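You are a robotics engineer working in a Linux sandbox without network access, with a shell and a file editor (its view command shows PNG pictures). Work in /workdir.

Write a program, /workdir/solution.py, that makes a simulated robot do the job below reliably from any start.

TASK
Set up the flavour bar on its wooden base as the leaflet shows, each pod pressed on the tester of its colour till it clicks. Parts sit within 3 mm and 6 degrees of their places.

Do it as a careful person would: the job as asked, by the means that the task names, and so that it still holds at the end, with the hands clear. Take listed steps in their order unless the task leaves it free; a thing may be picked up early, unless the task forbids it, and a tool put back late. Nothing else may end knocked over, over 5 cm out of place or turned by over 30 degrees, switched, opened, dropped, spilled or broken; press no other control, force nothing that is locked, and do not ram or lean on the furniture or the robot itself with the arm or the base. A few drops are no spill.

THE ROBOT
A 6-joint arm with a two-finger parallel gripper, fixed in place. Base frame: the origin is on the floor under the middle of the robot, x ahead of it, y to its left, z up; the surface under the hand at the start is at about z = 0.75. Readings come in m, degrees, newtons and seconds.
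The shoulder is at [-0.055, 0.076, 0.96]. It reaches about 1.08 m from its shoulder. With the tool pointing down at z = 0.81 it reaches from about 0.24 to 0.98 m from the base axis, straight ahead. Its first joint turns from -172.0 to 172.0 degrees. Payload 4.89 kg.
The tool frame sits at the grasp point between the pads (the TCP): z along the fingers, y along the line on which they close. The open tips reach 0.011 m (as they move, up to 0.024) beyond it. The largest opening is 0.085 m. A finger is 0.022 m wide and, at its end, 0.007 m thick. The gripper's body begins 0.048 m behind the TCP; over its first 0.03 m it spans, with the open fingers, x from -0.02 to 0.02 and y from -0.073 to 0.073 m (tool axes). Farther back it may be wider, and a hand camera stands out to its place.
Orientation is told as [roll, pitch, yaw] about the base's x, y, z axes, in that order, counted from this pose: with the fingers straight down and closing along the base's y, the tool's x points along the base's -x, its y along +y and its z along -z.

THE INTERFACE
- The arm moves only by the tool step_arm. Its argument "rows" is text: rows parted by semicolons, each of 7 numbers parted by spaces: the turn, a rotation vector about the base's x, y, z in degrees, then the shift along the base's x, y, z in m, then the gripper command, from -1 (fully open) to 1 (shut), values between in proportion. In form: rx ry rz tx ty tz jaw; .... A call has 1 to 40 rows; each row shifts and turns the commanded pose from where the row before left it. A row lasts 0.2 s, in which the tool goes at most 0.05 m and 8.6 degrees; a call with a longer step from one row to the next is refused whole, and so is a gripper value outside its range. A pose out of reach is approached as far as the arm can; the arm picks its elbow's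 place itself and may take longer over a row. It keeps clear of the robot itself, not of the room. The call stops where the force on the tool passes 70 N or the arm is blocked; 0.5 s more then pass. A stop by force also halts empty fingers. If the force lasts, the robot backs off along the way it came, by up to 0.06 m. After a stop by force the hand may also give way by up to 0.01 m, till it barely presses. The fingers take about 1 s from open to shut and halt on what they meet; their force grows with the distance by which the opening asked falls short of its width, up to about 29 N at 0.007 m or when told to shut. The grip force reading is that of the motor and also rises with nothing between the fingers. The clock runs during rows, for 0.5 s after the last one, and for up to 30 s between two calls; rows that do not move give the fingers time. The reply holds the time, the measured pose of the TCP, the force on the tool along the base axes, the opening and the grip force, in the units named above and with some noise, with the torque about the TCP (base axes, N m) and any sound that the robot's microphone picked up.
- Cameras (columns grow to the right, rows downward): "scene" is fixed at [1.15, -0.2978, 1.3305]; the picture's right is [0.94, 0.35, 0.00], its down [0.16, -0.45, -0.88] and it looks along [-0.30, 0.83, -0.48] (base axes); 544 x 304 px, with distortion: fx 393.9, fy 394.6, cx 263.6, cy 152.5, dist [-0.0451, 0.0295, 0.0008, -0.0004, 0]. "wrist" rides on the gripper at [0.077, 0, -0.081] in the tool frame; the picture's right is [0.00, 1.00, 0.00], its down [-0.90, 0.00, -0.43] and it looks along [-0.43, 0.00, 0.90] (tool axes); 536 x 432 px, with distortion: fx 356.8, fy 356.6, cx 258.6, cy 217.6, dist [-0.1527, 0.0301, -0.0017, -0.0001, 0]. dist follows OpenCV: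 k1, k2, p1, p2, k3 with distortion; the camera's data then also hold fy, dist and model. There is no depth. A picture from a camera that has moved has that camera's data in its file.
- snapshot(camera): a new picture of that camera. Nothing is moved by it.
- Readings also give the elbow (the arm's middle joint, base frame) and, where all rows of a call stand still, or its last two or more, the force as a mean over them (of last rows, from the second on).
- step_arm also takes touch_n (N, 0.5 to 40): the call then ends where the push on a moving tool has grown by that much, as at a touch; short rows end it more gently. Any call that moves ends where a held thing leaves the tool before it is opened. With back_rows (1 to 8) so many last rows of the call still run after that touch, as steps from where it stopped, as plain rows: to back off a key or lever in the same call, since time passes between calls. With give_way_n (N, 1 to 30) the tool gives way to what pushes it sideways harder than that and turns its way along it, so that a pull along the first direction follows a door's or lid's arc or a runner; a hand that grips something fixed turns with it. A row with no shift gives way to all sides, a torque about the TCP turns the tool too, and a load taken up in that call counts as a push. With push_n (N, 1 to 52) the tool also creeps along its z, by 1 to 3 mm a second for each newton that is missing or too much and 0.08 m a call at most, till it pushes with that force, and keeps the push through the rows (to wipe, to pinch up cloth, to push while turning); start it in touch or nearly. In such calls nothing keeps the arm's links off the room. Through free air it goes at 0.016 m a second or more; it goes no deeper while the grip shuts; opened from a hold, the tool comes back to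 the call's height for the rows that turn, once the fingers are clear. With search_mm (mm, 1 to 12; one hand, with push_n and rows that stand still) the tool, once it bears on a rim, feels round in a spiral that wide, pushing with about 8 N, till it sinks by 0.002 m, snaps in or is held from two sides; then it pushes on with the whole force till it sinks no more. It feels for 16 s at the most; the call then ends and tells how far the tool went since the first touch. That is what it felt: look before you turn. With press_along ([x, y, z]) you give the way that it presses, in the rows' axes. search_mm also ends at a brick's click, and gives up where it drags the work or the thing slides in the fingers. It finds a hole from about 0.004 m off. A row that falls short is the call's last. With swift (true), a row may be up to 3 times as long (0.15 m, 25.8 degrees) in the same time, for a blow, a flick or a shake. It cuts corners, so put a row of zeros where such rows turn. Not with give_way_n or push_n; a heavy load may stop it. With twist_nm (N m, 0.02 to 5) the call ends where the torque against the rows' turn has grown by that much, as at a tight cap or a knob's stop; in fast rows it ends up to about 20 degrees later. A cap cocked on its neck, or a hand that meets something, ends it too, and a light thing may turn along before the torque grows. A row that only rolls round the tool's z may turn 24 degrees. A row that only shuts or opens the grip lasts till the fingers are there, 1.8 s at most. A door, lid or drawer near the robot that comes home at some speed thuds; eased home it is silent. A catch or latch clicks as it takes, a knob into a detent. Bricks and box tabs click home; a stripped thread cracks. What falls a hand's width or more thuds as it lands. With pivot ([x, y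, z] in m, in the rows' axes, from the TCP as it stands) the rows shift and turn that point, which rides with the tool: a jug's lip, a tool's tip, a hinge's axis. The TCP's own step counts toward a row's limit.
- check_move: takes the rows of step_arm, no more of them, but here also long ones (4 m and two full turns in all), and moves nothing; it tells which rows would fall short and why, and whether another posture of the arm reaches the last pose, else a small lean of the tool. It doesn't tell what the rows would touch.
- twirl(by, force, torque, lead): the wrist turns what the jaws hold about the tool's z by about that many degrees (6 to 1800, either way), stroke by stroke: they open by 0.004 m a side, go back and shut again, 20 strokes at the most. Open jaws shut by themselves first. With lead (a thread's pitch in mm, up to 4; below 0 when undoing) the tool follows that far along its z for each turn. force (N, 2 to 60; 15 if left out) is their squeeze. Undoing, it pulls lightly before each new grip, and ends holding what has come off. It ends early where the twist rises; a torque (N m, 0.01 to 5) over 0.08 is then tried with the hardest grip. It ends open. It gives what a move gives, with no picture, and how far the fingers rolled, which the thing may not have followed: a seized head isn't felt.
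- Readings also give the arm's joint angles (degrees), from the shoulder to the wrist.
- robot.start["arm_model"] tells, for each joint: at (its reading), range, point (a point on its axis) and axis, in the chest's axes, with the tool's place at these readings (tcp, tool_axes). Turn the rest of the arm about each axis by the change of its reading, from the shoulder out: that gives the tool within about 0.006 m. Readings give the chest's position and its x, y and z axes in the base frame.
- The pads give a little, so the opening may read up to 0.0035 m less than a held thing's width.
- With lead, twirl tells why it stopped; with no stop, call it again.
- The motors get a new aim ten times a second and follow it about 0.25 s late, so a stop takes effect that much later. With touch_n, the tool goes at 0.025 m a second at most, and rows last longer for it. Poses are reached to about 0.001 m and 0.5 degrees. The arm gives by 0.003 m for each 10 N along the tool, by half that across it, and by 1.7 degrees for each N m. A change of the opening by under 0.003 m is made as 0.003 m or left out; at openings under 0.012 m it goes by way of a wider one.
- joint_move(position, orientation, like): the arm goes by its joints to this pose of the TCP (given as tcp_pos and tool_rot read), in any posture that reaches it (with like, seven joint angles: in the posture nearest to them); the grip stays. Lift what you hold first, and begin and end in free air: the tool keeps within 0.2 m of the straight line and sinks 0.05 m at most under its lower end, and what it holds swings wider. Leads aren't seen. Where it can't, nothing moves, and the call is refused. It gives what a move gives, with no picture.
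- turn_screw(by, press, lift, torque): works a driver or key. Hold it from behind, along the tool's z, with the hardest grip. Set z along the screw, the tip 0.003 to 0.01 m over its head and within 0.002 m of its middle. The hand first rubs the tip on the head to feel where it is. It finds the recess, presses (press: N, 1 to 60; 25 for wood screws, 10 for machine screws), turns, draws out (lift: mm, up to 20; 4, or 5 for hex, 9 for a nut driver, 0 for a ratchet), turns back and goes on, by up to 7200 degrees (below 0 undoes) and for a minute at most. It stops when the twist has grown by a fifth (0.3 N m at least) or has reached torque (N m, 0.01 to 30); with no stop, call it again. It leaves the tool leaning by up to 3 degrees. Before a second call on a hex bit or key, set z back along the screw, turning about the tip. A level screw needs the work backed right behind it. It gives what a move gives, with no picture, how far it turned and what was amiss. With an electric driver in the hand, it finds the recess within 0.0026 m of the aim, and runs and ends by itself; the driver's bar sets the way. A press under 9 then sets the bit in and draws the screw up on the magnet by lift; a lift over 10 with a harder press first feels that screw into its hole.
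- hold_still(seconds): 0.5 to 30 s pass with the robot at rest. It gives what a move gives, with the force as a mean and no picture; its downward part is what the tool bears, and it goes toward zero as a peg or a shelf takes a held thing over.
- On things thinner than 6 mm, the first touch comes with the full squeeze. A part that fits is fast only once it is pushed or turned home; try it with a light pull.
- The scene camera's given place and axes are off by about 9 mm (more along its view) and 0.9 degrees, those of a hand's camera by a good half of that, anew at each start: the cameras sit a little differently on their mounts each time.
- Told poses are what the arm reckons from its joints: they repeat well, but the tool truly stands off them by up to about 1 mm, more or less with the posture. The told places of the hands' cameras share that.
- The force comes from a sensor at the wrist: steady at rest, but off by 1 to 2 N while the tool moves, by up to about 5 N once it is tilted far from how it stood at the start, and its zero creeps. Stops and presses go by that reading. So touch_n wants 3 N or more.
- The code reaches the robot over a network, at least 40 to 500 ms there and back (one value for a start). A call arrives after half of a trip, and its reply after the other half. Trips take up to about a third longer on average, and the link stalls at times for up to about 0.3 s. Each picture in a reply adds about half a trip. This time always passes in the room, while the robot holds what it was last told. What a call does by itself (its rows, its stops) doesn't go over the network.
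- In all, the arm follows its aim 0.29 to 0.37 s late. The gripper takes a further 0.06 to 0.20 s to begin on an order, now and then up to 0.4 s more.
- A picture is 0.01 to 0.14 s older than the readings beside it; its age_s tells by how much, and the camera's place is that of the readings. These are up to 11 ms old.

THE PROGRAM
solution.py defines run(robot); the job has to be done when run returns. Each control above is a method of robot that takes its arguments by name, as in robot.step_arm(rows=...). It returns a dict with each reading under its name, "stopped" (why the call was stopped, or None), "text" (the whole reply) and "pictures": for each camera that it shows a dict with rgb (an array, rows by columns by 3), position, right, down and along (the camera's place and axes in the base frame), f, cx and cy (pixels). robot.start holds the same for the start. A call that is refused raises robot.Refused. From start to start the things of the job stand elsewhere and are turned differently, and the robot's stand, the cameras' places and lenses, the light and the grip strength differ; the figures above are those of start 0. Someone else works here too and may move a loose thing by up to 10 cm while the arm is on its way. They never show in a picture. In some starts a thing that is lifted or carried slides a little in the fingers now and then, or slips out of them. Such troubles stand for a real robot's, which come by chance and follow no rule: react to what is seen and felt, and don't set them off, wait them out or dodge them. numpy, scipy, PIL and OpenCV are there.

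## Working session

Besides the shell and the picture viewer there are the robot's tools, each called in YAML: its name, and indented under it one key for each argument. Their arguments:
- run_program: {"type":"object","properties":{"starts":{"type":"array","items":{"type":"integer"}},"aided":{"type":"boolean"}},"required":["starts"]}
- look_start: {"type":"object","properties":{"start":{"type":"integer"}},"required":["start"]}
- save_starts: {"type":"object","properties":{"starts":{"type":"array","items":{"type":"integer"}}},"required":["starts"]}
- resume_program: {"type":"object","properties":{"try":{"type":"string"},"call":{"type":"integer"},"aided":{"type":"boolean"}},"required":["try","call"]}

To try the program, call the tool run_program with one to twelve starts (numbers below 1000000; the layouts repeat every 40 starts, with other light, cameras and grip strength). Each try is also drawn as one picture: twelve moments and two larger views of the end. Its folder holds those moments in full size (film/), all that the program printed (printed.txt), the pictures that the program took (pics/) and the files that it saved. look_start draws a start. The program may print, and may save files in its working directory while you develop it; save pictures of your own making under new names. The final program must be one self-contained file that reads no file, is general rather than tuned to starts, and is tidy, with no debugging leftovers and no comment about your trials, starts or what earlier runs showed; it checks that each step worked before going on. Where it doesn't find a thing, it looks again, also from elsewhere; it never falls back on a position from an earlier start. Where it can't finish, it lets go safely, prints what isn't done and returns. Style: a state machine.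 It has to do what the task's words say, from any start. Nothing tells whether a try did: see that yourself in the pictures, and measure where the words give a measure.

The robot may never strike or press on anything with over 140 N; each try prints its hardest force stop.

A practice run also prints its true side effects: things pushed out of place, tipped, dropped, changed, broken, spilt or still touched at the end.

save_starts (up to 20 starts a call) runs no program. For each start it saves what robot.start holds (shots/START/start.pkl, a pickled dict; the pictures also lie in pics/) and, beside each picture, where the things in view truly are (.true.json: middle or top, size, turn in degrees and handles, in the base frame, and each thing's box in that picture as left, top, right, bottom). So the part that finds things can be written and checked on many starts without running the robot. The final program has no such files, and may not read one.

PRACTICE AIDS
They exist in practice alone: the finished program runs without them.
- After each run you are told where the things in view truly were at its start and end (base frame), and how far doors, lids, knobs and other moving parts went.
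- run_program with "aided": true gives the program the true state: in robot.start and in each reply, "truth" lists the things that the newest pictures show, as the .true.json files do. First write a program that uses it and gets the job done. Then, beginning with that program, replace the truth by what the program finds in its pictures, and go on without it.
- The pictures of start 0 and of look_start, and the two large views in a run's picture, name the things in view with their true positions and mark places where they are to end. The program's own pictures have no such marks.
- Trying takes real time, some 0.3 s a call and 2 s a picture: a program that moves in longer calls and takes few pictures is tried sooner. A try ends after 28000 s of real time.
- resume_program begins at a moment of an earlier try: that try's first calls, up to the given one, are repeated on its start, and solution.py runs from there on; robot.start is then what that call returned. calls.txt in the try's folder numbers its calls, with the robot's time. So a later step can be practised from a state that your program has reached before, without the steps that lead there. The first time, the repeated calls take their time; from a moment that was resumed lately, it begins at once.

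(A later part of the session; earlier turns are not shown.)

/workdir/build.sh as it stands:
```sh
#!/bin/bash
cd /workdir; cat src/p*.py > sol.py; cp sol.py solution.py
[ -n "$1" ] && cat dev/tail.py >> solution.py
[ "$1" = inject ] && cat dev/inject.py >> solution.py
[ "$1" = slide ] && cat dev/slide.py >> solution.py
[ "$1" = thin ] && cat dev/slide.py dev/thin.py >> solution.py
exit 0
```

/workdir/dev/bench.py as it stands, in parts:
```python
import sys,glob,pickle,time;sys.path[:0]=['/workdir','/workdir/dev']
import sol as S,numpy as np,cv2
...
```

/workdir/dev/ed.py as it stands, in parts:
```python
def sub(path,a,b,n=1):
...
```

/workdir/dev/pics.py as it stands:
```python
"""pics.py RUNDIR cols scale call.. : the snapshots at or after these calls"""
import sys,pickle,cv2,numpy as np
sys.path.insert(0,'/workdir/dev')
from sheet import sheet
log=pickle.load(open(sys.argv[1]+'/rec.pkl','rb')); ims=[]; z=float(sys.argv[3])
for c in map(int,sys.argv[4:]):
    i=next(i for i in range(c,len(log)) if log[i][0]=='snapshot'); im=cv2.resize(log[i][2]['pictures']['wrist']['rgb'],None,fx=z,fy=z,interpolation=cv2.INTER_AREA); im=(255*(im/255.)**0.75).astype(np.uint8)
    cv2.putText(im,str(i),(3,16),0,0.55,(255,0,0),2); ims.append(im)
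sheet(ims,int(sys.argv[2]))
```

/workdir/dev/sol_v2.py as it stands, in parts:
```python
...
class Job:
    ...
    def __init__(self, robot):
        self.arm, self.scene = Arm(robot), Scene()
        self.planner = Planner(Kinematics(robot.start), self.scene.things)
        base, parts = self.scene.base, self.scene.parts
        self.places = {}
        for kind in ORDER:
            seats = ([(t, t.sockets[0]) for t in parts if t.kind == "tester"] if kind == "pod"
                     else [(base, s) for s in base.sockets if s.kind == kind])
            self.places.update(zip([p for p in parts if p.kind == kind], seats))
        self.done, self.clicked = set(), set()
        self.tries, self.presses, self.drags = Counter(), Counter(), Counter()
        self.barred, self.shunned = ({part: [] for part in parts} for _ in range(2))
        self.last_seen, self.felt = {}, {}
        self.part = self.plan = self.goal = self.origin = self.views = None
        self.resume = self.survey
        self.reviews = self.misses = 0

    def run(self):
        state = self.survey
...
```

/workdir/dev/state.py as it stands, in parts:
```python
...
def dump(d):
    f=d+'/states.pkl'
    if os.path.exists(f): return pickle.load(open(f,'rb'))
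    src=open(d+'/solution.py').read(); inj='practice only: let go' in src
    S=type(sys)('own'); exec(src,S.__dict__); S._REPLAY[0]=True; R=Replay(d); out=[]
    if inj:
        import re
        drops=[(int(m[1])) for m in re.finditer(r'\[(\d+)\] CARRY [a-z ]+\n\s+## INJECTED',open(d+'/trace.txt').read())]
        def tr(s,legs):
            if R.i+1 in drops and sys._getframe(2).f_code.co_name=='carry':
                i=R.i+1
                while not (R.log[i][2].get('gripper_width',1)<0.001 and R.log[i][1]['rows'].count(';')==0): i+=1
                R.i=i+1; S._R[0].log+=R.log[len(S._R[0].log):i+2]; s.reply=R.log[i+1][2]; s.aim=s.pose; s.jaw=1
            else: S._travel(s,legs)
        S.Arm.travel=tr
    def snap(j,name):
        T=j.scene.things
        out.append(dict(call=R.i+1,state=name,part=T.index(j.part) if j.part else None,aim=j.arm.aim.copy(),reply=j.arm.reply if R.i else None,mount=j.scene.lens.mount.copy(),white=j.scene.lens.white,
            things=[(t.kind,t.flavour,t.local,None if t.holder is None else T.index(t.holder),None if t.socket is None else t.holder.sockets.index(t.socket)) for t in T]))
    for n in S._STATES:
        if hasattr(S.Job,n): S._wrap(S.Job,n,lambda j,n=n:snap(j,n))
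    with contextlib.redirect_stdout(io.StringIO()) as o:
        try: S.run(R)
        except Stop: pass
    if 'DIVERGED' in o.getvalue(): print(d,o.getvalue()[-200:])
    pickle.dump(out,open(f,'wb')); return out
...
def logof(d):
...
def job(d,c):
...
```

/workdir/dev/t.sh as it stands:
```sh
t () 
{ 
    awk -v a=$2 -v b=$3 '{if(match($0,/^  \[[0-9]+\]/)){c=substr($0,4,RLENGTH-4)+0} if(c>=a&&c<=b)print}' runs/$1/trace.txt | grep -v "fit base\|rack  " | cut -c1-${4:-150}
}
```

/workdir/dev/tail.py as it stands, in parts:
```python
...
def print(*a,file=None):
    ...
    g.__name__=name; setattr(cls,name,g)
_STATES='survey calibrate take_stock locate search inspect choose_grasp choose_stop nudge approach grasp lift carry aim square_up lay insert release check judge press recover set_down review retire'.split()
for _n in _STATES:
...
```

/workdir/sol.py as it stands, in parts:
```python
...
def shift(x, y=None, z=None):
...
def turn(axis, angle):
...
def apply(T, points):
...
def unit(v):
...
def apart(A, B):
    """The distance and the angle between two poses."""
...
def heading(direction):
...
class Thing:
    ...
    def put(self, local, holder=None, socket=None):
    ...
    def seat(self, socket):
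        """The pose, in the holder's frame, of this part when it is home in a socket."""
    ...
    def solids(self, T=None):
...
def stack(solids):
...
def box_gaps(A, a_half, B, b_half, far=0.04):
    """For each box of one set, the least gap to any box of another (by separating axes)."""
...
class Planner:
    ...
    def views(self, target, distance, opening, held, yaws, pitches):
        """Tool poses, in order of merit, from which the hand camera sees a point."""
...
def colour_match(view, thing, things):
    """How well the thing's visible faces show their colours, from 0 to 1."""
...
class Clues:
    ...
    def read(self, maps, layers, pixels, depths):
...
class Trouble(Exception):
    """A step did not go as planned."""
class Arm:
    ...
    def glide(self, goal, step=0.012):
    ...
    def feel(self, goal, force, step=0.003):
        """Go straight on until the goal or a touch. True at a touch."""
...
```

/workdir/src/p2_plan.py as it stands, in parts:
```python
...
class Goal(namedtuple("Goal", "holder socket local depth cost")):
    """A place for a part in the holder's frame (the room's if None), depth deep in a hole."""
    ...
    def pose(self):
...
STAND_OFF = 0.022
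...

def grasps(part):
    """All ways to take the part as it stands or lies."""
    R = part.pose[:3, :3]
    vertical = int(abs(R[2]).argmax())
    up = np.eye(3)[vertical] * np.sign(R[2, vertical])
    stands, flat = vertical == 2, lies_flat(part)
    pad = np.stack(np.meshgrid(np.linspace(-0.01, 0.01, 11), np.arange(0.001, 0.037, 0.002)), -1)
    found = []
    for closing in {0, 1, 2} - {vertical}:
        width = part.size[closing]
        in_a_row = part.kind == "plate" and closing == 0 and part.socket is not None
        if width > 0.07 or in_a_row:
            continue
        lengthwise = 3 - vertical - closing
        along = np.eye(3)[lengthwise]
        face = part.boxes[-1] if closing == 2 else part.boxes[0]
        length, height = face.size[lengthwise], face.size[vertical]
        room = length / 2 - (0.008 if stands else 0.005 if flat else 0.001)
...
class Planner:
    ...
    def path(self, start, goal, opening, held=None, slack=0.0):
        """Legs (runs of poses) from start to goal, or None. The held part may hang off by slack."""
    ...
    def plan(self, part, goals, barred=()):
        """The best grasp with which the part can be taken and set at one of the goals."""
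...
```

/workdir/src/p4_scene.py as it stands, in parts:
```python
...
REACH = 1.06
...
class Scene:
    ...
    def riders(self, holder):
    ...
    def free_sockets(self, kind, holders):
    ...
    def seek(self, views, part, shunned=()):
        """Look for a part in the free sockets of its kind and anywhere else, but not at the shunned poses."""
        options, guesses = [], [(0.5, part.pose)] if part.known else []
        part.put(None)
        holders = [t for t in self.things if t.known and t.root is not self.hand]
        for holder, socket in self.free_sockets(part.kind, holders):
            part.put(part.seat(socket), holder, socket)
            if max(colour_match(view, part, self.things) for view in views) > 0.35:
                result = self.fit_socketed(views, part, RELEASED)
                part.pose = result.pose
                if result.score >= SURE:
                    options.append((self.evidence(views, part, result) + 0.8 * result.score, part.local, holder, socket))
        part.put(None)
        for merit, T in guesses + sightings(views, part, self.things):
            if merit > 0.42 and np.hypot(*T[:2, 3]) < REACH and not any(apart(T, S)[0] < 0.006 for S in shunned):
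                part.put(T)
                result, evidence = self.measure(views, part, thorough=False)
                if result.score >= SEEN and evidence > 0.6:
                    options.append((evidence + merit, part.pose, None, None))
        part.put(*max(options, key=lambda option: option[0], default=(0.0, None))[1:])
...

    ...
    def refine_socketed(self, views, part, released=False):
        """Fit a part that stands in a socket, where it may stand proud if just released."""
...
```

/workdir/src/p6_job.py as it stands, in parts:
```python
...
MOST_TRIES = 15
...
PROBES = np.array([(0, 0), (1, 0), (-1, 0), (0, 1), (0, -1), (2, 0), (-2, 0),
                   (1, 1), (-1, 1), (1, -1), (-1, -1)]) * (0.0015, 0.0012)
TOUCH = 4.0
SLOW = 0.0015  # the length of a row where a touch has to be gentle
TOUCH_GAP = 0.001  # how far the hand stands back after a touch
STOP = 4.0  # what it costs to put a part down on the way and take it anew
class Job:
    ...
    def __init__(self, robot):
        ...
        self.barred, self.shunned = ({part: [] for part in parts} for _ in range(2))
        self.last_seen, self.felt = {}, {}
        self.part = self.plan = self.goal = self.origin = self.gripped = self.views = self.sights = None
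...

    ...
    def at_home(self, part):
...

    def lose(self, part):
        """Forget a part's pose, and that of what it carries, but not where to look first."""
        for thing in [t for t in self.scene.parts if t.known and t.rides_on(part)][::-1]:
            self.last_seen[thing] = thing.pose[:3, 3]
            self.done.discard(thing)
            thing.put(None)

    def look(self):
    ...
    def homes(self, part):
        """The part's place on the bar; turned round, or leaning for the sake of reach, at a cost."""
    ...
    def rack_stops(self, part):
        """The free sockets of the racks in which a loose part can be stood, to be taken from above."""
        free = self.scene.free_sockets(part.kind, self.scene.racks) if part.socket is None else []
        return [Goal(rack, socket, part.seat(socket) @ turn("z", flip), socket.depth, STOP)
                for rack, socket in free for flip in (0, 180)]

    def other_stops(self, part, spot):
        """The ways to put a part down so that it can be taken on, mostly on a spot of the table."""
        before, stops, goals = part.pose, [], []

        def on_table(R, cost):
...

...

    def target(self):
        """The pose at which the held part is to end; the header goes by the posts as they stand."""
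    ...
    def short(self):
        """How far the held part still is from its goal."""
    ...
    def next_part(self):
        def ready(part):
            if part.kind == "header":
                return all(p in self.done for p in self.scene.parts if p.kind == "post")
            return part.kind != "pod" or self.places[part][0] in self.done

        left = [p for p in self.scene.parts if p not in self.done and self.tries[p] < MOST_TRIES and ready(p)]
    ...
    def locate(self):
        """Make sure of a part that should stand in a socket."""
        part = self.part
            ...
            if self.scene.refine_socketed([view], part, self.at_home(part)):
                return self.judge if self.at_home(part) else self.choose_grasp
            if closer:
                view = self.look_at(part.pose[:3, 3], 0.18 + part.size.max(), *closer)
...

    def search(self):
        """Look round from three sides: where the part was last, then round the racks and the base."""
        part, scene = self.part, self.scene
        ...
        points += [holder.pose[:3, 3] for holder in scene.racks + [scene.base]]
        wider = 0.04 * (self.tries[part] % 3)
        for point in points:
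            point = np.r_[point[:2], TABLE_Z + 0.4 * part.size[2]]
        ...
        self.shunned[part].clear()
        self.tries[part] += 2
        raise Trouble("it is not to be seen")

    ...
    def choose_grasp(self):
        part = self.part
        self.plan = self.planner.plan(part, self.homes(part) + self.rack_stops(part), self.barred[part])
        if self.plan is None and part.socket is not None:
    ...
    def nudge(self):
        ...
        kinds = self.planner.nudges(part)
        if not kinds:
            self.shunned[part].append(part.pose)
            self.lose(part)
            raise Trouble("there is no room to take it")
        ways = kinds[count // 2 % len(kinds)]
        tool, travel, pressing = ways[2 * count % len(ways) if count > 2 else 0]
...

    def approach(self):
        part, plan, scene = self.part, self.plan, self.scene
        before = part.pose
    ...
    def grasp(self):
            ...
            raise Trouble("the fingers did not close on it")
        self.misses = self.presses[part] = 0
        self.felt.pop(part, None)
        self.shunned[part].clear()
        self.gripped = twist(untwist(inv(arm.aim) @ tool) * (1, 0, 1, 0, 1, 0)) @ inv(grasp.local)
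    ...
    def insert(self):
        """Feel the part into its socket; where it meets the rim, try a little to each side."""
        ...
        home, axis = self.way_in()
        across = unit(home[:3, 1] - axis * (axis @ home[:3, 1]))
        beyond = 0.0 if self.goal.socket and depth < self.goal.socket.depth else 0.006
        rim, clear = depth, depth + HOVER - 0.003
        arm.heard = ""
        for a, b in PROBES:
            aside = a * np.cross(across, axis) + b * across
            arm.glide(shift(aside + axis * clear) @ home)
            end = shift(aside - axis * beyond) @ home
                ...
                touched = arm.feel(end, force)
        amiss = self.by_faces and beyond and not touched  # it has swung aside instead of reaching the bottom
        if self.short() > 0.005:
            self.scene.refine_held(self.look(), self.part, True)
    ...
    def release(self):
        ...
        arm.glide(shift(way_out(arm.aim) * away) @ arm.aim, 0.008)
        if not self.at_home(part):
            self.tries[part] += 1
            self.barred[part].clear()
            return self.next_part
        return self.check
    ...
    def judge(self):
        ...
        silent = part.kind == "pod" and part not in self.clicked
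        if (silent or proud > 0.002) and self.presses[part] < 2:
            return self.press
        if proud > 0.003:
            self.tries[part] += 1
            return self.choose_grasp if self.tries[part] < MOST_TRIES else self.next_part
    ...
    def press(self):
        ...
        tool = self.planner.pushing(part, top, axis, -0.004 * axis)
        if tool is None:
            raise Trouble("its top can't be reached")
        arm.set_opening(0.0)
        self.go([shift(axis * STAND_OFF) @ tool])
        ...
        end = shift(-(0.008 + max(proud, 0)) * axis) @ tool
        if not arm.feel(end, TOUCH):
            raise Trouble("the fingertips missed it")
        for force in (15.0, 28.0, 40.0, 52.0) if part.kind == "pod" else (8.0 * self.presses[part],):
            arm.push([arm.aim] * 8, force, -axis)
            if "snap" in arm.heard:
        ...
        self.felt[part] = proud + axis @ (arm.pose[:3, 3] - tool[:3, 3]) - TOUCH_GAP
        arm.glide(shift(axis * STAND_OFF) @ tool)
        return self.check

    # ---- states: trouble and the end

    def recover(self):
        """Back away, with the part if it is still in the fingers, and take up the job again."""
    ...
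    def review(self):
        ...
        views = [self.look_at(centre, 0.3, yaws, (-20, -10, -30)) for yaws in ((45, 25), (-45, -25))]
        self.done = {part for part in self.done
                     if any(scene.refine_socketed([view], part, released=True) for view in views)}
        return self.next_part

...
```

View /workdir/v/a.png

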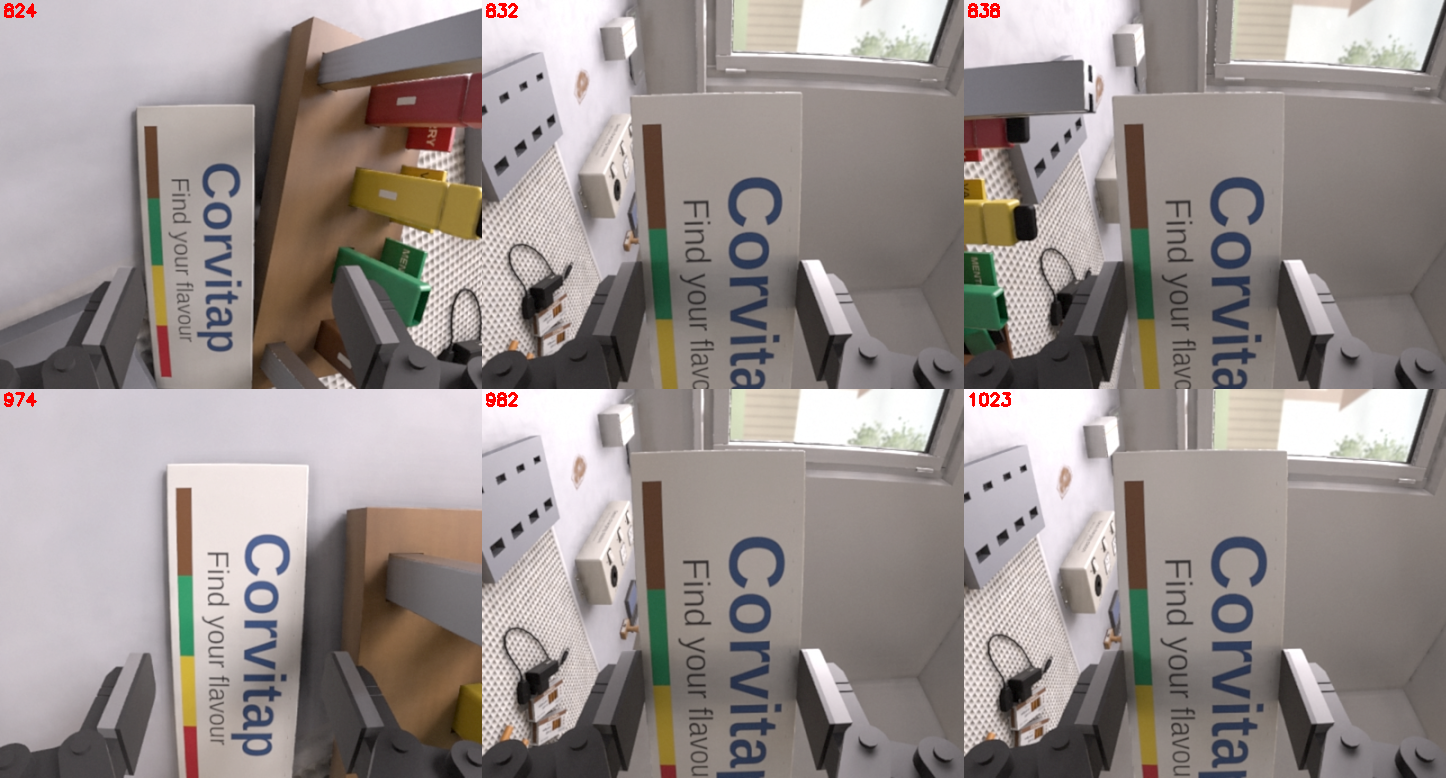

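```bash
cd /workdir && export OMP_NUM_THREADS=1 && grep -h -A1 "CHOOSE_GRASP header" runs/019_*/trace.txt runs/02[0-6]_*/trace.txt | grep "w4 " | sed 's/.*tilt //; s/lean//' | awk '{print}' | tr -s ' ' | cut -c1-60 | paste - - - | column -t -s$'\t' | head -30; cat dev/plantest.py | head -50; . dev/t.sh;  t 024_start36 449 500 | grep -v "fit " | cut -c1-120 | head -50
```

```text
import sys;sys.path.insert(0,'/workdir')
from sol import *
import json,pickle,time
class R:
    def __init__(s,n): s.start=pickle.load(open(f'/workdir/shots/{n}/start.pkl','rb'))
def world(s):
    j=Job(R(s)); sc=j.scene
    t=json.load(open(f'/workdir/shots/{s}/pics/000_scene.true.json'))['things']; T={x['name']:x for x in t}
    P=lambda n,z=None:shift(*T[n]['centre'][:2],T[n]['centre'][2] if z is None else z)@turn('z',T[n]['yaw'])
    A,B=sc.racks; sc.base.put(P('flavour bar base',0.776))
    A.put(P('cherry tester',0.771)@shift(-0.023,-0.03,0)); B.put(P('header board',0.771)@shift(0,-0.058,0))
    del sc.things[19:]
    def st(p,h,k): sk=[x for x in h.sockets if x.kind==p.kind][k]; p.put(p.seat(sk),h,sk)
    for k,p in enumerate(sc.parts):
        if p.kind=='plate': st(p,B,'mctv'.index(p.name[0]))
        elif p.kind=='tester': st(p,A,'vtcm'.index(p.name[0]))
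        elif p.kind=='post': st(p,B,k-12)
        elif p.kind=='header': st(p,B,0)
        elif p.name in T:
            if T[p.name]['tilt']==0: st(p,A,int(round(apply(inv(A.pose),T[p.name]['centre'])[0]/0.046+1.5)))
            else: p.put(P(p.name)@turn('x',T[p.name]['tilt']))
    return j
def carry(j,p,out):
    pl=j.planner; sc=j.scene; j.part=p; c=sc.base.pose[:3,3]*(1,1,0); spot=c-0.24*unit(c)+UP*TABLE_Z; tag=''
    for n in range(4):
        r=pl.plan(p,j.homes(p)+j.rack_stops(p))
        if p.socket is None and r is None: r=pl.plan(p,j.other_stops(p,spot))
        if r is None:
            if p.socket is None:
                d=pl.drags(p); tag+='DRAG '
                if d: p.pose=shift(d[0])@p.pose; continue
            tag+='FAIL'; break
        T=leaning(p,r.grasp.lean); tool=T@r.grasp.local; d=p.socket.depth if p.socket else 0; G=r.goal.pose
        a=shift(T[:3,2]*(d+HOVER+0.004) if d else UP*0.015)@tool; sc.hand.put(a); p.put(inv(r.grasp.local),sc.hand)
        path=pl.path(a,shift(way_up(G)*(r.goal.depth+HOVER))@G@r.grasp.local,r.grasp.width,p)
        p.put(*((r.goal.local,r.goal.holder,r.goal.socket) if r.goal.socket else (G,))); home=j.at_home(p)
        if r.cost>2.5 or path is None or not home or tag: tag+='%d/%d%s%s%s(%.0f) '%(tilt_of(-tool[:3,2]),tilt_of(-(G@r.grasp.local)[:3,2]),'' if home else 'R' if r.goal.socket else 'E' if r.goal.depth else 'T','F' if home and r.goal.local[0,0]<0 and p.kind not in('pod','post') else '','NOPATH' if path is None else '',r.cost)
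        if home: break
    else: tag+='LOOP'
    h,sk=j.places[p]; p.put(p.seat(sk),h,sk)
    if tag: out.append(p.name[0]+p.kind[:3]+':'+tag)
if __name__=='__main__':
  for s in map(int,sys.argv[1:]):
    j=world(s); out=[]; t0=time.time()
    for p in sorted(j.scene.parts,key=lambda p:(ORDER.index(p.kind),p.socket is None)):
        if p.known: carry(j,p,out)
    print(s,'%.0fs'%(time.time()-t0),'|'.join(out),flush=True)
  [449] APPROACH header
  [452] GRASP header
       feel 5.0 True left 2.8  F [-0.3, -0.1, -0.3]
       grip 60.1
  [456] LIFT header
  [457] CARRY header
  [461] AIM header
       feel 4.0 False left 0.8 short 24.7 of 13.0 F [-2.6, -2.5, -0.4]
  [464] INSERT header
       feel 4.0 True left 19.0 short 13.0 of 13.0 F [-2.3, -2.2, 0.1]
       feel 4.0 True left 19.1 short 13.1 of 13.0 F [-2.3, -2.7, 0.3]
       feel 4.0 True left 19.2 short 13.2 of 13.0 F [-1.7, -2.2, 0.7]
       feel 4.0 True left 18.9 short 12.9 of 13.0 F [-2.1, -2.1, 0.8]
       feel 4.0 True left 18.7 short 12.7 of 13.0 F [-1.8, -2.5, 0.1]
       feel 4.0 True left 19.0 short 13.0 of 13.0 F [-1.9, -2.3, 0.4]
       feel 4.0 True left 19.0 short 13.0 of 13.0 F [-2.5, -2.1, 0.4]
       feel 4.0 True left 18.8 short 12.8 of 13.0 F [-1.9, -2.1, 0.2]
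       feel 4.0 True left 18.9 short 12.9 of 13.0 F [-1.5, -1.8, 0.2]
       feel 4.0 True left 6.0 short -0.0 of 13.0 F [-1.9, -1.8, 0.4]
  [493] RELEASE header
  [495] INSPECT header
       measure header 2 views 0.62/1.33 [916.7 398.4 855.2] up [-10.   -0.3  -0. ]
       measure header 3 views 0.60/1.30 [916.8 398.5 855.1] up [-10.   -0.3  -0. ]
       seek header True [916.8 398.5 855.1] up [-10.   -0.3  -0. ] None
       measure header 3 views 0.60/1.30 [916.8 398.5 855.1] up [-10.   -0.3  -0. ]bash: column: command not found
```

```bash
cd /workdir && export OMP_NUM_THREADS=1 && python3 - <<'E'
import glob,re
out=[]
for f in sorted(glob.glob('runs/019_*/trace.txt')+glob.glob('runs/02[0-6]_*/trace.txt')):
    t=open(f).read()
    for m in re.finditer(r'(LOCATE|INSPECT) header\n(?:       .*\n)*  \[\d+\] CHOOSE_GRASP header\n\s+plan cost ([\d.]+) w4 \w+ tilt (\S+) lean (\S+) at \[\s*(\S+)\s+\S+\s+(\S+)\s*\] goal (\w+)',t):
        out.append('%s%s:%s x%s z%s %s'%(m[1][0],f[5:8]+'.'+f.split('start')[1].split('/')[0],m[3],m[5].split('.')[0],m[6].split('.')[0],m[7][0]))
print(' | '.join(out))
E
. dev/t.sh;  t 024_start36 500 560 | grep -v "fit " | cut -c1-120 | head -30
```

```text
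L019.2:0/1 x0 z36 b | L019.43:10/10 x-2 z36 b | L019.45:0/1 x0 z36 b | L019.46:15/15 x-14 z35 b | L019.47:10/11 x-13 z36 b | L019.49:0/1 x0 z36 b | L019.50:20/19 x-49 z35 b | L019.51:0/1 x0 z36 b | L019.51:0/1 x0 z36 b | I019.51:35/14 x82 z41 b | L019.52:0/1 x0 z36 b | L019.53:5/5 x-1 z36 b | L019.54:15/14 x-14 z35 b | L019.8:25/25 x-50 z34 b | L020.16:0/1 x0 z36 b | L020.3:10/10 x-2 z36 b | I020.3:17/20 x5 z35 b | L020.52:0/0 x0 z36 b | L020.54:15/14 x-14 z35 b | I020.54:18/19 x-5 z35 b | L020.8:25/25 x-39 z34 b | I020.8:29/45 x-90 z37 b | I020.8:30/45 x-90 z37 b | I020.8:30/45 x-90 z23 b | I020.8:39/35 x-88 z24 b | I020.8:16/30 x-7 z33 b | I020.8:19/25 x6 z34 b | L021.0:30/31 x-73 z33 b | I021.0:0/1 x0 z36 b | L021.3:10/10 x-2 z36 b | L021.36:15/14 x-36 z35 b | L021.50:3/1 x0 z36 b | L021.54:15/14 x-14 z35 b | L021.8:25/25 x-50 z34 b | I021.8:25/25 x-6 z34 b | L024.0:30/31 x-73 z33 b | L024.21:30/30 x-62 z33 b | L024.25:35/35 x-7 z32 b | L024.3:10/10 x-2 z36 b | I024.3:0/0 x0 z36 b | L024.31:30/31 x-51 z33 b | L024.36:15/14 x-36 z35 b | I024.36:35/56 x91 z36 b | I024.36:35/56 x91 z36 b | I024.36:23/14 x-25 z35 b | I024.36:45/45 x-90 z37 b | L024.50:20/19 x-49 z35 b | L024.8:25/25 x-72 z34 b | L025.0:30/31 x-73 z33 b | L025.21:30/30 x-62 z33 b | L025.25:35/35 x-7 z32 b | L025.3:10/10 x-2 z36 b | L025.31:30/31 x-51 z33 b | L025.36:15/14 x-36 z35 b | L025.50:20/19 x-49 z35 b | L026.1:5/4 x-12 z36 b | I026.1:5/6 x12 z36 b | L026.10:20/19 x-49 z35 b | I026.10:42/16 x82 z41 b | L026.11:0/1 x0 z36 b | L026.12:0/1 x0 z36 b | L026.27:10/9 x-57 z36 b | L026.38:20/20 x-49 z35 b | L026.44:0/1 x0 z36 b
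  [501] CHOOSE_GRASP header
       plan cost 4.9 w4 open16 tilt 45/45 lean 0.0 at [-90.1   0.   37.9] goal base 
  [501] APPROACH header
  [504] GRASP header
       feel 5.0 False left 0.9  F [-0.4, -0.6, -1.9]
       grip 4.1
  [507] LIFT header
  [508] CARRY header
  [510] AIM header
       feel 4.0 False left 0.9 short 50.8 of 40.0 F [1.0, -0.5, 1.8]
  [513] SQUARE_UP header
       feel 4.0 True left 10.5 short -101.5 of 40.0 F [-0.1, -0.6, -1.4]
       push 28.0 moved [-0.7  1.4 -0.7] F [-1.0, -0.3, 27.0]
       feel 4.0 True left 15.6 short -101.3 of 40.0 F [-0.2, -0.4, -1.9]
  [521] AIM header
  [524] INSERT header
       feel 4.0 True left 1.8 short -4.2 of 40.0 F [0.8, -0.3, 2.6]
  [526] RELEASE header
  [528] CHECK header
  [529] LOCATE header
  [531] JUDGE header
  [531] REVIEW 
  [537] LOCATE post
post: it is not in its socket
  [543] RECOVER post
  [544] SEARCH post
       seek post True [697.7 484.8 784.4] up [10.  -0.1  0.1] None
  [550] INSPECT post
       measure post 2 views 0.88/1.55 [698.3 484.7 784.7] up [10.  -0.2 -0. ]
       measure post 3 views 0.89/1.57 [698.5 484.7 785.1] up [10.  -0.1  0. ]
```

```bash
cd /workdir && export OMP_NUM_THREADS=1 && cat dev/ed.py; grep -h -B1 "RELEASE [a-z]* *\(plate\|header\)" runs/019_*/trace.txt runs/02[156]_*/trace.txt | grep -o "short [-0-9.]* of [0-9.]*" | awk '{k=($4>30?"header":"plate"); b=int($2+100)-100; c[k" "b]++} END{for(x in c) print x, c[x]}' | sort -k1,1 -k2,2n | paste -sd'|'
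python3 - <<'E'
import sys; sys.path.insert(0,'dev')
from ed import *
J='p6_job.py'
sub('p2_plan.py','''def grasps(part):
    """All ways to take the part as it stands or lies."""
    R = part.pose[:3, :3]
    vertical = int(abs(R[2]).argmax())
    up = np.eye(3)[vertical] * np.sign(R[2, vertical])
''','''def grasps(part):
    """All ways to take the part as it stands or lies; a thick part that leans is taken for both."""
    steep = abs(part.pose[2, :3])
    return [g for k in range(3) if steep[k] >= (steep.max() if part.thin else 0.5) for g in grasps_from(part, k)]


def grasps_from(part, vertical):
    """The ways to take the part from the upper end of one of its axes."""
    up = np.eye(3)[vertical] * np.sign(part.pose[2, vertical])
''')
sub('p4_scene.py','''        options, guesses = [], [(0.5, part.pose)] if part.known else []
''','''        def allowed(T):
            return np.hypot(*T[:2, 3]) < REACH and all(apart(T, S)[0] > 0.006 for S in shunned)

        options, guesses = [], [(0.5, part.pose)] if part.known else []
''')
sub('p4_scene.py','''            if max(colour_match(view, part, self.things) for view in views) > 0.35:''','''            if allowed(part.pose) and max(colour_match(view, part, self.things) for view in views) > 0.35:''')
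sub('p4_scene.py','''            if merit > 0.42 and np.hypot(*T[:2, 3]) < REACH and not any(apart(T, S)[0] < 0.006 for S in shunned):''','''            if merit > 0.42 and allowed(T):''')
sub(J,'''TOUCH = 4.0
''','''SWEEP = np.array([0, 1, -1, 2, -2, 3, -3, 4, -4, 5, -5]) * 0.0011
TOUCH = 4.0
''')
sub(J,'self.last_seen, self.felt = {}, {}','self.last_seen, self.felt, self.waits_for = {}, {}, {}')
sub(J,'''    def lose(self, part):
''','''    def doubt(self, part):
        self.done.discard(part)
        self.felt.pop(part, None)
        self.presses[part] = 0

    def lose(self, part):
''')
sub(J,'''            self.done.discard(thing)
            thing.put(None)
''','''            self.doubt(thing)
            thing.put(None)

    def shun(self, part):
        """Lose a part, and don't take it to be in the same spot again."""
        self.shunned[part].append(part.pose)
        self.lose(part)
''')
sub(J,'''        """The free sockets of the racks in which a loose part can be stood, to be taken from above."""
        free = self.scene.free_sockets(part.kind, self.scene.racks) if part.socket is None else []
        return [Goal(rack, socket, part.seat(socket) @ turn("z", flip), socket.depth, STOP)
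                for rack, socket in free for flip in (0, 180)]
''','''        """The free sockets of the racks in which a part can be stood, to be taken from above."""
        return [Goal(rack, socket, part.seat(socket) @ turn("z", flip), socket.depth, STOP)
                for rack, socket in self.scene.free_sockets(part.kind, self.scene.racks) for flip in (0, 180)]

    def ends(self, part):
        """Where a part should go next. A loose header goes by way of its rack, whose slot sets it true."""
        if part.socket is not None:
            return self.homes(part)
        return self.rack_stops(part) + (self.homes(part) if part.kind != "header" else [])
''')
sub(J,'''        before, stops, goals = part.pose, [], []
''','''        before, stops = part.pose, []
        goals = [home._replace(cost=home.cost + 3 * STOP) for home in self.homes(part) if part.kind == "header"]
''')
sub(J,'''        def ready(part):
''','''        def ready(part):
            first = self.waits_for.get(part)
            if first and first not in self.done and self.tries[first] < MOST_TRIES:
                return False
''')
sub(J,'''        """Make sure of a part that should stand in a socket."""''','''        """Make sure of a part that should stand in a socket; at its place on the bar, by touch as well."""''')
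sub(J,'''                return self.judge if self.at_home(part) else self.choose_grasp
''','''                if not self.at_home(part):
                    return self.choose_grasp
                return self.judge if self.presses[part] else self.press
''')
sub(J,'''        """Look round from three sides: where the part was last, then round the racks and the base."""''','''        """Look round from three sides: where the part was last, round the racks and the base, and farther out."""''')
sub(J,'''        wider = 0.04 * (self.tries[part] % 3)
''','''        ring = [apply(shift(points[-1]) @ turn("z", heading(points[-1]) + angle + 10 * self.tries[part]), (-0.27, 0, 0))
                for angle in (0, 60, -60, 120, -120, 180)]
        points += [point for point in ring if 0.25 < np.hypot(*point[:2]) < REACH]
        wider = 0.04 * (self.tries[part] % 3)
''')
sub(J,'''        self.tries[part] += 2
''','''        self.tries[part] += 3
''')
sub(J,'self.plan = self.planner.plan(part, self.homes(part) + self.rack_stops(part), self.barred[part])','self.plan = self.planner.plan(part, self.ends(part), self.barred[part])')
sub(J,'''        if not kinds:
            self.shunned[part].append(part.pose)
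            self.lose(part)
            raise Trouble("there is no room to take it")
''','''        if not kinds:
            return self.make_way
''')
sub(J,'''    def approach(self):
''','''    def make_way(self):
        """A loose part is hemmed in on the base: a plate next to it goes back to its rack for the while."""
        def gap(thing):
            return box_gaps(*stack(thing.solids()), *stack(part.solids())).min()

        part = self.part
        for plate in sorted((t for t in self.scene.riders(self.scene.base) if t.kind == "plate"), key=gap):
            self.plan = self.planner.plan(plate, self.rack_stops(plate)) if gap(plate) < 0.025 else None
            if self.plan is not None:
                self.tries[part] += 1
                self.part, self.waits_for[plate] = plate, part
                self.doubt(plate)
                return self.approach
        self.shun(part)
        raise Trouble("there is no room to take it")

    def approach(self):
''')
sub(J,'''                self.shunned[part].append(part.pose)
                self.lose(part)
''','''                self.shun(part)
''')
sub(J,'''        self.misses = self.presses[part] = 0
        self.felt.pop(part, None)
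''','''        self.misses = 0
        self.doubt(part)
''')
sub(J,'''        across = unit(home[:3, 1] - axis * (axis @ home[:3, 1]))
        beyond''','''        if self.part.thin and not self.by_faces:
            asides = np.outer(SWEEP, self.target()[:3, 1])
        else:
            across = unit(home[:3, 1] - axis * (axis @ home[:3, 1]))
            asides = PROBES @ (np.cross(across, axis), across)
        beyond''')
sub(J,'''        for a, b in PROBES:
            aside = a * np.cross(across, axis) + b * across
''','''        for aside in asides:
''')
sub(J,'''        amiss = self.by_faces and beyond and not touched  # it has swung aside instead of reaching the bottom
''','''        amiss = self.by_faces and beyond and (not touched or self.short() < -0.003)  # it has swung aside
''')
sub(J,'''        if (silent or proud > 0.002) and self.presses[part] < 2:
            return self.press
        if proud > 0.003:
''','''        if (silent or proud > 0.002) and self.presses[part] < 2:
            return self.press
        if proud > 0.003:
''')
sub(J,'''        if tool is None:
            raise Trouble("its top can't be reached")
''','''        if tool is None or self.scene.riders(part):
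            raise Trouble("its top can't be reached")
''')
sub(J,'''        if not arm.feel(end, TOUCH):
            raise Trouble("the fingertips missed it")
''','''        if not arm.feel(end, TOUCH):
            self.shun(part)
            raise Trouble("the fingertips missed it")
''')
sub(J,'''        arm.glide(shift(axis * STAND_OFF) @ tool)
        return self.check
''','''        arm.glide(shift(axis * STAND_OFF) @ tool)
        if not -0.005 < self.felt[part] < 0.7 * part.socket.depth:
            self.shun(part)
            raise Trouble("it does not stand in its socket")
        return self.check
''')
sub(J,'''        self.done = {part for part in self.done
                     if any(scene.refine_socketed([view], part, released=True) for view in views)}
''','''        for part in [part for part in scene.parts if part in self.done]:
            if not any(scene.refine_socketed([view], part, released=True) for view in views):
                self.doubt(part)
''')
E
sed -i "s/choose_stop nudge approach/choose_stop nudge make_way approach/" dev/tail.py; ./build.sh; sed -i 's/j.homes(p)+j.rack_stops(p)/j.ends(p)/' /tmp/np.py dev/plantest.py; python3 /tmp/np.py | grep -v "^\[("
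```

```text
def sub(path,a,b,n=1):
    path='/workdir/src/'+path if not path.startswith('/') else path
    s=open(path).read(); assert a in s,(path,a); assert n!=1 or s.count(a)==1,('many',a); open(path,'w').write(s.replace(a,b))
def between(path,a,b,new):
    path='/workdir/src/'+path if not path.startswith('/') else path
    s=open(path).read(); i=s.index(a); j=s.index(b,i+1) if b else len(s); open(path,'w').write(s[:i]+new+s[j:])
header -6 1|header -4 1|header -3 1|header -2 2|header -1 5|header 0 14|header 1 5|header 2 1|plate -2 5|plate -1 47|plate 0 83|plate 1 19|plate 2 6|plate 3 5|plate 4 1|plate 5 1
runs/026_start1 vanilla pod [696.9 330.5 782. ]
536 free 0 and reach 0
handling []
as is direct None stop None nudges [] 4s
without menthol plate direct None stop None nudges [] 5s
without vanilla plate direct None stop 13.9 nudges [] 5s
runs/026_start27 menthol pod [729.3 534.4 794.4]
676 free 0 and reach 0
handling []
as is direct None stop None nudges [] 3s
without tobacco plate direct None stop 35.8 nudges [] 4s
without menthol plate direct None stop 34.6 nudges [] 4s
runs/026_start5 post [729.4 346.3 820.2]
2470 free 611 and reach 611
handling [19.1 19.1 16.6 16.6 14.  13.7 13.7 13.1]
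as is direct 2.4 stop 10.3 nudges [] 4s
without vanilla plate direct 2.4 stop 10.3 nudges [] 3s
without cherry plate direct 2.4 stop 10.2 nudges [1] 3s
```

```bash
cd /workdir && export OMP_NUM_THREADS=1 && . dev/t.sh; t 026_start44 583 700 | grep -v "fit " | cut -c1-110 | head -50; python3 dev/pics.py runs/026_start44 3 0.9 587 589 591 690 694 696
```

```text
  [585] RECOVER header
  [586] SEARCH header
       discover base True [748.7 362.8 776.6]
       seek header True [915.2 517.9 753.3] up [-0.1 10.  -0.1] None
  [592] INSPECT header
       measure header 2 views 0.41/1.04 [916.8 519.5 754. ] up [-0.2 10.   0.1]
       measure header 3 views 0.59/1.31 [898.2 535.5 752.4] up [-0.1 10.  -0.1]
       seek header True [898.2 535.6 752.4] up [-0.1 10.  -0.1] None
       measure header 3 views 0.58/1.31 [898.2 535.6 752.4] up [-0.1 10.  -0.1]
header: it is not where it was seen
  [598] RECOVER header
  [599] SEARCH header
       seek header False
       seek header True [587.7 636.2 753.5] up [ 0.1 10.   0. ] None
  [611] INSPECT header
       measure header 2 views 0.52/1.22 [584.5 634.6 752.7] up [-0. 10. -0.]
       measure header 3 views 0.55/1.22 [584.6 634.8 752.6] up [ 0.2 10.  -0.1]
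       seek header True [584.6 634.8 752.6] up [ 0.2 10.  -0.1] None
       measure header 3 views 0.55/1.22 [584.6 634.8 752.5] up [ 0.2 10.  -0.1]
header: it is not where it was seen
  [617] RECOVER header
  [618] SEARCH header
       discover base True [749.3 362.5 777.1]
       seek header False
       seek header True [655.  807.2 781.6] up [ -0.  -0. -10.] None
  [630] INSPECT header
       measure header 2 views 0.54/1.13 [643.1 803.6 781.8] up [ 0.   0.2 10. ]
       measure header 3 views 0.46/1.12 [642.1 802.5 781.8] up [  0.1   0.2 -10. ]
       seek header True [623.3 765.2 753.4] up [  0.1 -10.   -0. ] None
       measure header 3 views 0.52/1.26 [639.5 779.8 752.8] up [  0.1 -10.   -0. ]
header: it is not where it was seen
  [636] RECOVER header
  [637] SEARCH header
       discover base True [748.8 363.  776.5]
       seek header True [915.3 518.2 753.5] up [  0.1 -10.   -0. ] None
  [643] INSPECT header
       measure header 2 views 0.65/1.12 [911.8 523.1 755.6] up [  1.  -10.    0.1]
       measure header 3 views 0.43/1.06 [917.6 520.2 753.2] up [  0.3 -10.    0. ]
       seek header True [898.9 526.5 768.8] up [ 1.3 -9.9 -0.2] None
       measure header 3 views 0.57/1.25 [898.  535.2 752.9] up [  0.  -10.   -0.1]
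header: it is not where it was seen
  [649] RECOVER header
  [650] SEARCH header
       seek header False
       discover base False 
       seek header True [498.8 666.3 781.7] up [ 0.1  0.1 10. ] None
  [662] INSPECT header
       measure header 2 views 0.50/1.06 [501.  665.2 781.8] up [  0.  -0. -10.]
       measure header 3 views 0.46/1.05 [510.1 675.6 783. ] up [ -0.3   0.8 -10. ]
       seek header True [637.  788.  770.6] up [0.  7.1 7. ] None
```

View /workdir/v/a.png

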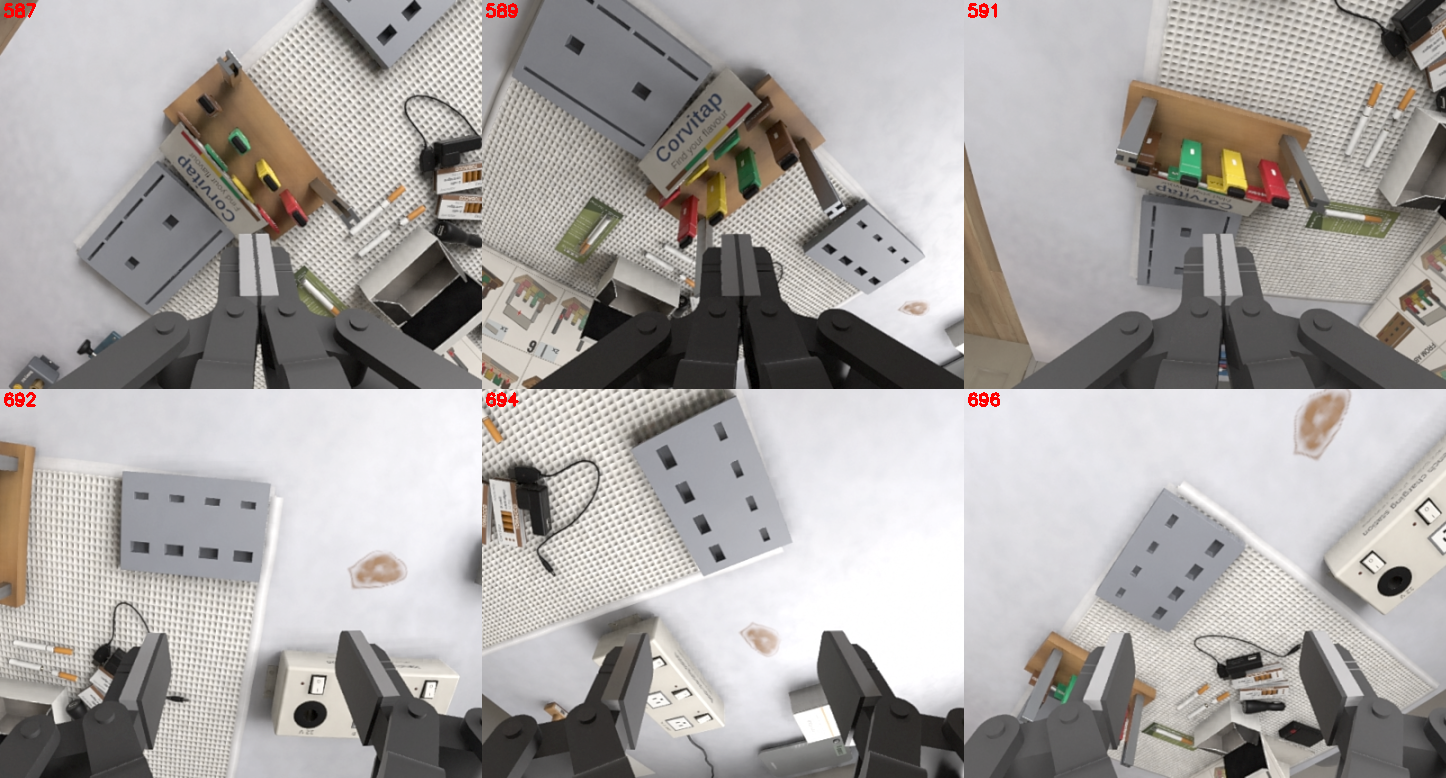

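```bash
cd /workdir && export OMP_NUM_THREADS=1 && cat dev/bench.py; cat > /tmp/hf.py <<'E'
import sys; sys.path[:0]=['/workdir','/workdir/dev']
from state import *
import sol as S, glob, time
np.set_printoptions(suppress=True,precision=2,linewidth=200)
f='/workdir/dev/hcases.pkl'
cases=[]
for d in sorted(glob.glob('runs/02[0-9]_*')):
    if not os.path.exists(d+'/states.pkl'): continue
    st=[c for c in dump(d) if c['state']=='search' and c['part']==18]
    seen=[]
    for c in st:
        j=job(d,c); vs=views(j,d,c['call'],3); h=[x for v in vs for x in v.truth or [] if 'header' in x['name']]
        if len(h)<2 or any(np.linalg.norm(np.subtract(h[0]['centre'],s))<0.008 for s in seen): continue
        seen.append(h[0]['centre']); log=logof(d)
        for v in vs: v.raw=None
        cases.append((d,c['call'],j.scene,vs,h[0])); print(d,c['call'],h[0]['centre'],h[0]['tilt'],flush=True)
pickle.dump(cases,open(f,'wb'))
E
python3 /tmp/hf.py
```

```text
import sys,glob,pickle,time;sys.path[:0]=['/workdir','/workdir/dev']
import sol as S,numpy as np,cv2
from sheet import sheet
class R: start=pickle.load(open('/workdir/shots/0/start.pkl','rb'))
def load(f):
    b=pickle.load(open(f,'rb')); c=b['c']; j=S.Job(R); T=j.scene.things; del T[19:]
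    for t,(k,fl,local,h,sk) in zip(T,c['things']): t.put(local,None if h is None else T[h],None if sk is None else T[h].sockets[sk])
    j.scene.lens.mount,j.scene.lens.white=c['mount'],c['white']; j.part=T[c['part']]
    V=[S.View(p,j.scene.lens,tool,w) for p,tool,w in b['pics']]; j.scene.hand.put(V[-1].tool)
    for h in j.scene.racks+[j.scene.base]:
        if f.endswith('s.pkl'): j.scene.confirm(max(V,key=lambda v:v.within(v.project(h.pose[:3,3]),60)),h)
    t=b['truth']
    if t and sum(v.within(v.project(np.array(t['centre'])),15) for v in V)<2: t=None
    return j,V,t
def err(p,t):
    if t is None: return None
    lo=p.lowest(); hi=2*p.pose[2,3]-lo
    return np.linalg.norm(p.pose[:3,3]-t['centre'])*1e3,abs(S.tilt_of(p.pose[:3,2])-t['tilt']),abs((hi-lo)-np.diff(t['foot_top_z'])[0])*1e3
def files(kind,args): return [f for f in sorted(glob.glob('/workdir/dev/bench/*_%s.pkl'%kind)) if not args or any(a in f or (a.isalpha() and a in pickle.load(open(f,'rb'))['name']) for a in args)]
def overlay(v,p,txt='',size=230):
    im=(255*np.clip(v.rgb/1.25,0,1)**0.8).astype(np.uint8); z=3; im=cv2.resize(im,None,fx=z,fy=z,interpolation=cv2.INTER_CUBIC)
    if not p.known: return cv2.resize(im,(size,size),interpolation=cv2.INTER_AREA)
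    P=np.concatenate([v.project(S.apply(T,S.CORNERS*h)) for T,h in p.solids()]); Q=np.rint((P+0.5)*z-0.5).astype(int)
    for k in range(len(p.boxes)):
        for a,b in S.BOX_EDGES: cv2.line(im,tuple(map(int,Q[8*k+a])),tuple(map(int,Q[8*k+b])),(255,0,255),1,cv2.LINE_AA)
    cv2.circle(im,tuple(int(x*z) for x in v.project(S.apply(p.pose,S.UP*p.size[2]/2))),5,(0,255,255),-1)
    c=Q.mean(0); r=max(np.ptp(Q,axis=0).max()*0.7,90); M=np.array([[1,0,r-c[0]],[0,1,r-c[1]]],float)
    im=cv2.resize(cv2.warpAffine(im,M,(int(2*r),int(2*r))),(size,size),interpolation=cv2.INTER_AREA); cv2.putText(im,txt,(3,14),0,0.45,(0,0,255),1); return im
if __name__=='__main__':
    kind=sys.argv[1]; ims=[]; good=n=0; seen=[]; oks=[]
    for f in files(kind,sys.argv[2:]):
        j,V,t=load(f); p=j.part; tag=f.split('/')[-1][4:-6]; t0=time.time()
        names=all(a.isalpha() for a in sys.argv[2:])
        if t and names and sum(x==t for x in seen)>=2: continue
        seen.append(t)
        if kind=='i':
            e0=err(p,t)
            if e0 is None or e0[0]>25: continue
            q=j.scene.measure(V,p)[0].score; s='%.2f'%q
        else:
            p.put(None); s=''
            if j.scene.seek(V,p): s='sock' if p.socket else '%.2f/%.2f'%(lambda r:(r[0].score,r[1]))(j.scene.measure(V,p))
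            if p.known and not p.socket: s+=' m%.2f'%sum(S.right_way_up(v,p,j.scene.things) for v in V)
        e=err(p,t) if p.known else None; ok=(e is not None and e[0]<2.5+2*(kind=='s') and e[1]<5+3*(kind=='s') and e[2]<3+2*(kind=='s')) or (t is None and not p.known); n+=1; good+=ok
        if ok and p.known and p.kind in('post','header'): oks.append(p.kind[0]+s)
        if not ok or not names:
            print(tag,p.name,s,'none' if not p.known else 'FALSE' if e is None else 'e%.0f t%.0f h%.0f'%e,t and 'z%.0f t%d'%(t['centre'][2]*1e3-750,t['tilt']),'%.0fs'%(time.time()-t0),flush=True); ims+=[overlay(v,p,tag) for v in V]
    print(good,'of',n,*oks)
    if ims: sheet(ims[:36],6)
runs/020_start16 413 [0.833, 0.325, 0.767] 109
runs/020_start16 435 [0.651, 0.368, 0.755] 90
runs/020_start16 455 [0.663, 0.389, 0.755] 90
runs/020_start16 488 [0.863, 0.322, 0.767] 96
runs/020_start3 553 [0.696, 0.463, 0.852] 37
runs/020_start54 473 [0.758, 0.372, 0.851] 38
runs/020_start8 471 [0.743, 0.587, 0.883] 22
runs/020_start8 609 [0.741, 0.583, 0.851] 38
runs/020_start8 645 [0.777, 0.624, 0.762] 90
runs/020_start8 665 [0.791, 0.647, 0.755] 90
runs/020_start8 685 [0.778, 0.667, 0.755] 90
runs/020_start8 705 [0.767, 0.688, 0.755] 90
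runs/021_start0 378 [0.505, 0.47, 0.78] 0
runs/021_start8 218 [0.552, 0.296, 0.78] 0
runs/024_start21 238 [0.455, 0.383, 0.752] 90
runs/024_start3 266 [0.551, 0.239, 0.78] 0
runs/024_start36 224 [0.414, 0.458, 0.835] 90
runs/024_start36 385 [0.684, 0.441, 0.851] 38
runs/024_start36 435 [0.618, 0.474, 0.754] 92
runs/026_start1 757 [0.811, 0.259, 0.783] 0
runs/026_start10 567 [0.748, 0.372, 0.863] 57
runs/026_start11 677 [0.773, 0.351, 0.774] 98
runs/026_start12 563 [0.763, 0.299, 0.773] 90
runs/026_start27 810 [0.727, 0.409, 0.766] 67
runs/026_start27 920 [0.696, 0.4, 0.754] 89
runs/026_start27 940 [0.673, 0.394, 0.754] 89
runs/026_start27 960 [0.655, 0.376, 0.754] 89
runs/026_start27 1056 [0.687, 0.401, 0.754] 89
runs/026_start27 1087 [0.663, 0.394, 0.754] 89
runs/026_start27 1127 [0.704, 0.41, 0.755] 89
runs/026_start38 643 [0.837, 0.319, 0.767] 67
runs/026_start38 664 [0.835, 0.327, 0.768] 62
runs/026_start38 707 [0.825, 0.319, 0.767] 65
runs/026_start38 727 [0.827, 0.314, 0.755] 90
runs/026_start38 760 [0.815, 0.295, 0.755] 90
runs/026_start38 871 [0.788, 0.43, 0.88] 18
runs/026_start44 586 [0.789, 0.308, 0.779] 121
```

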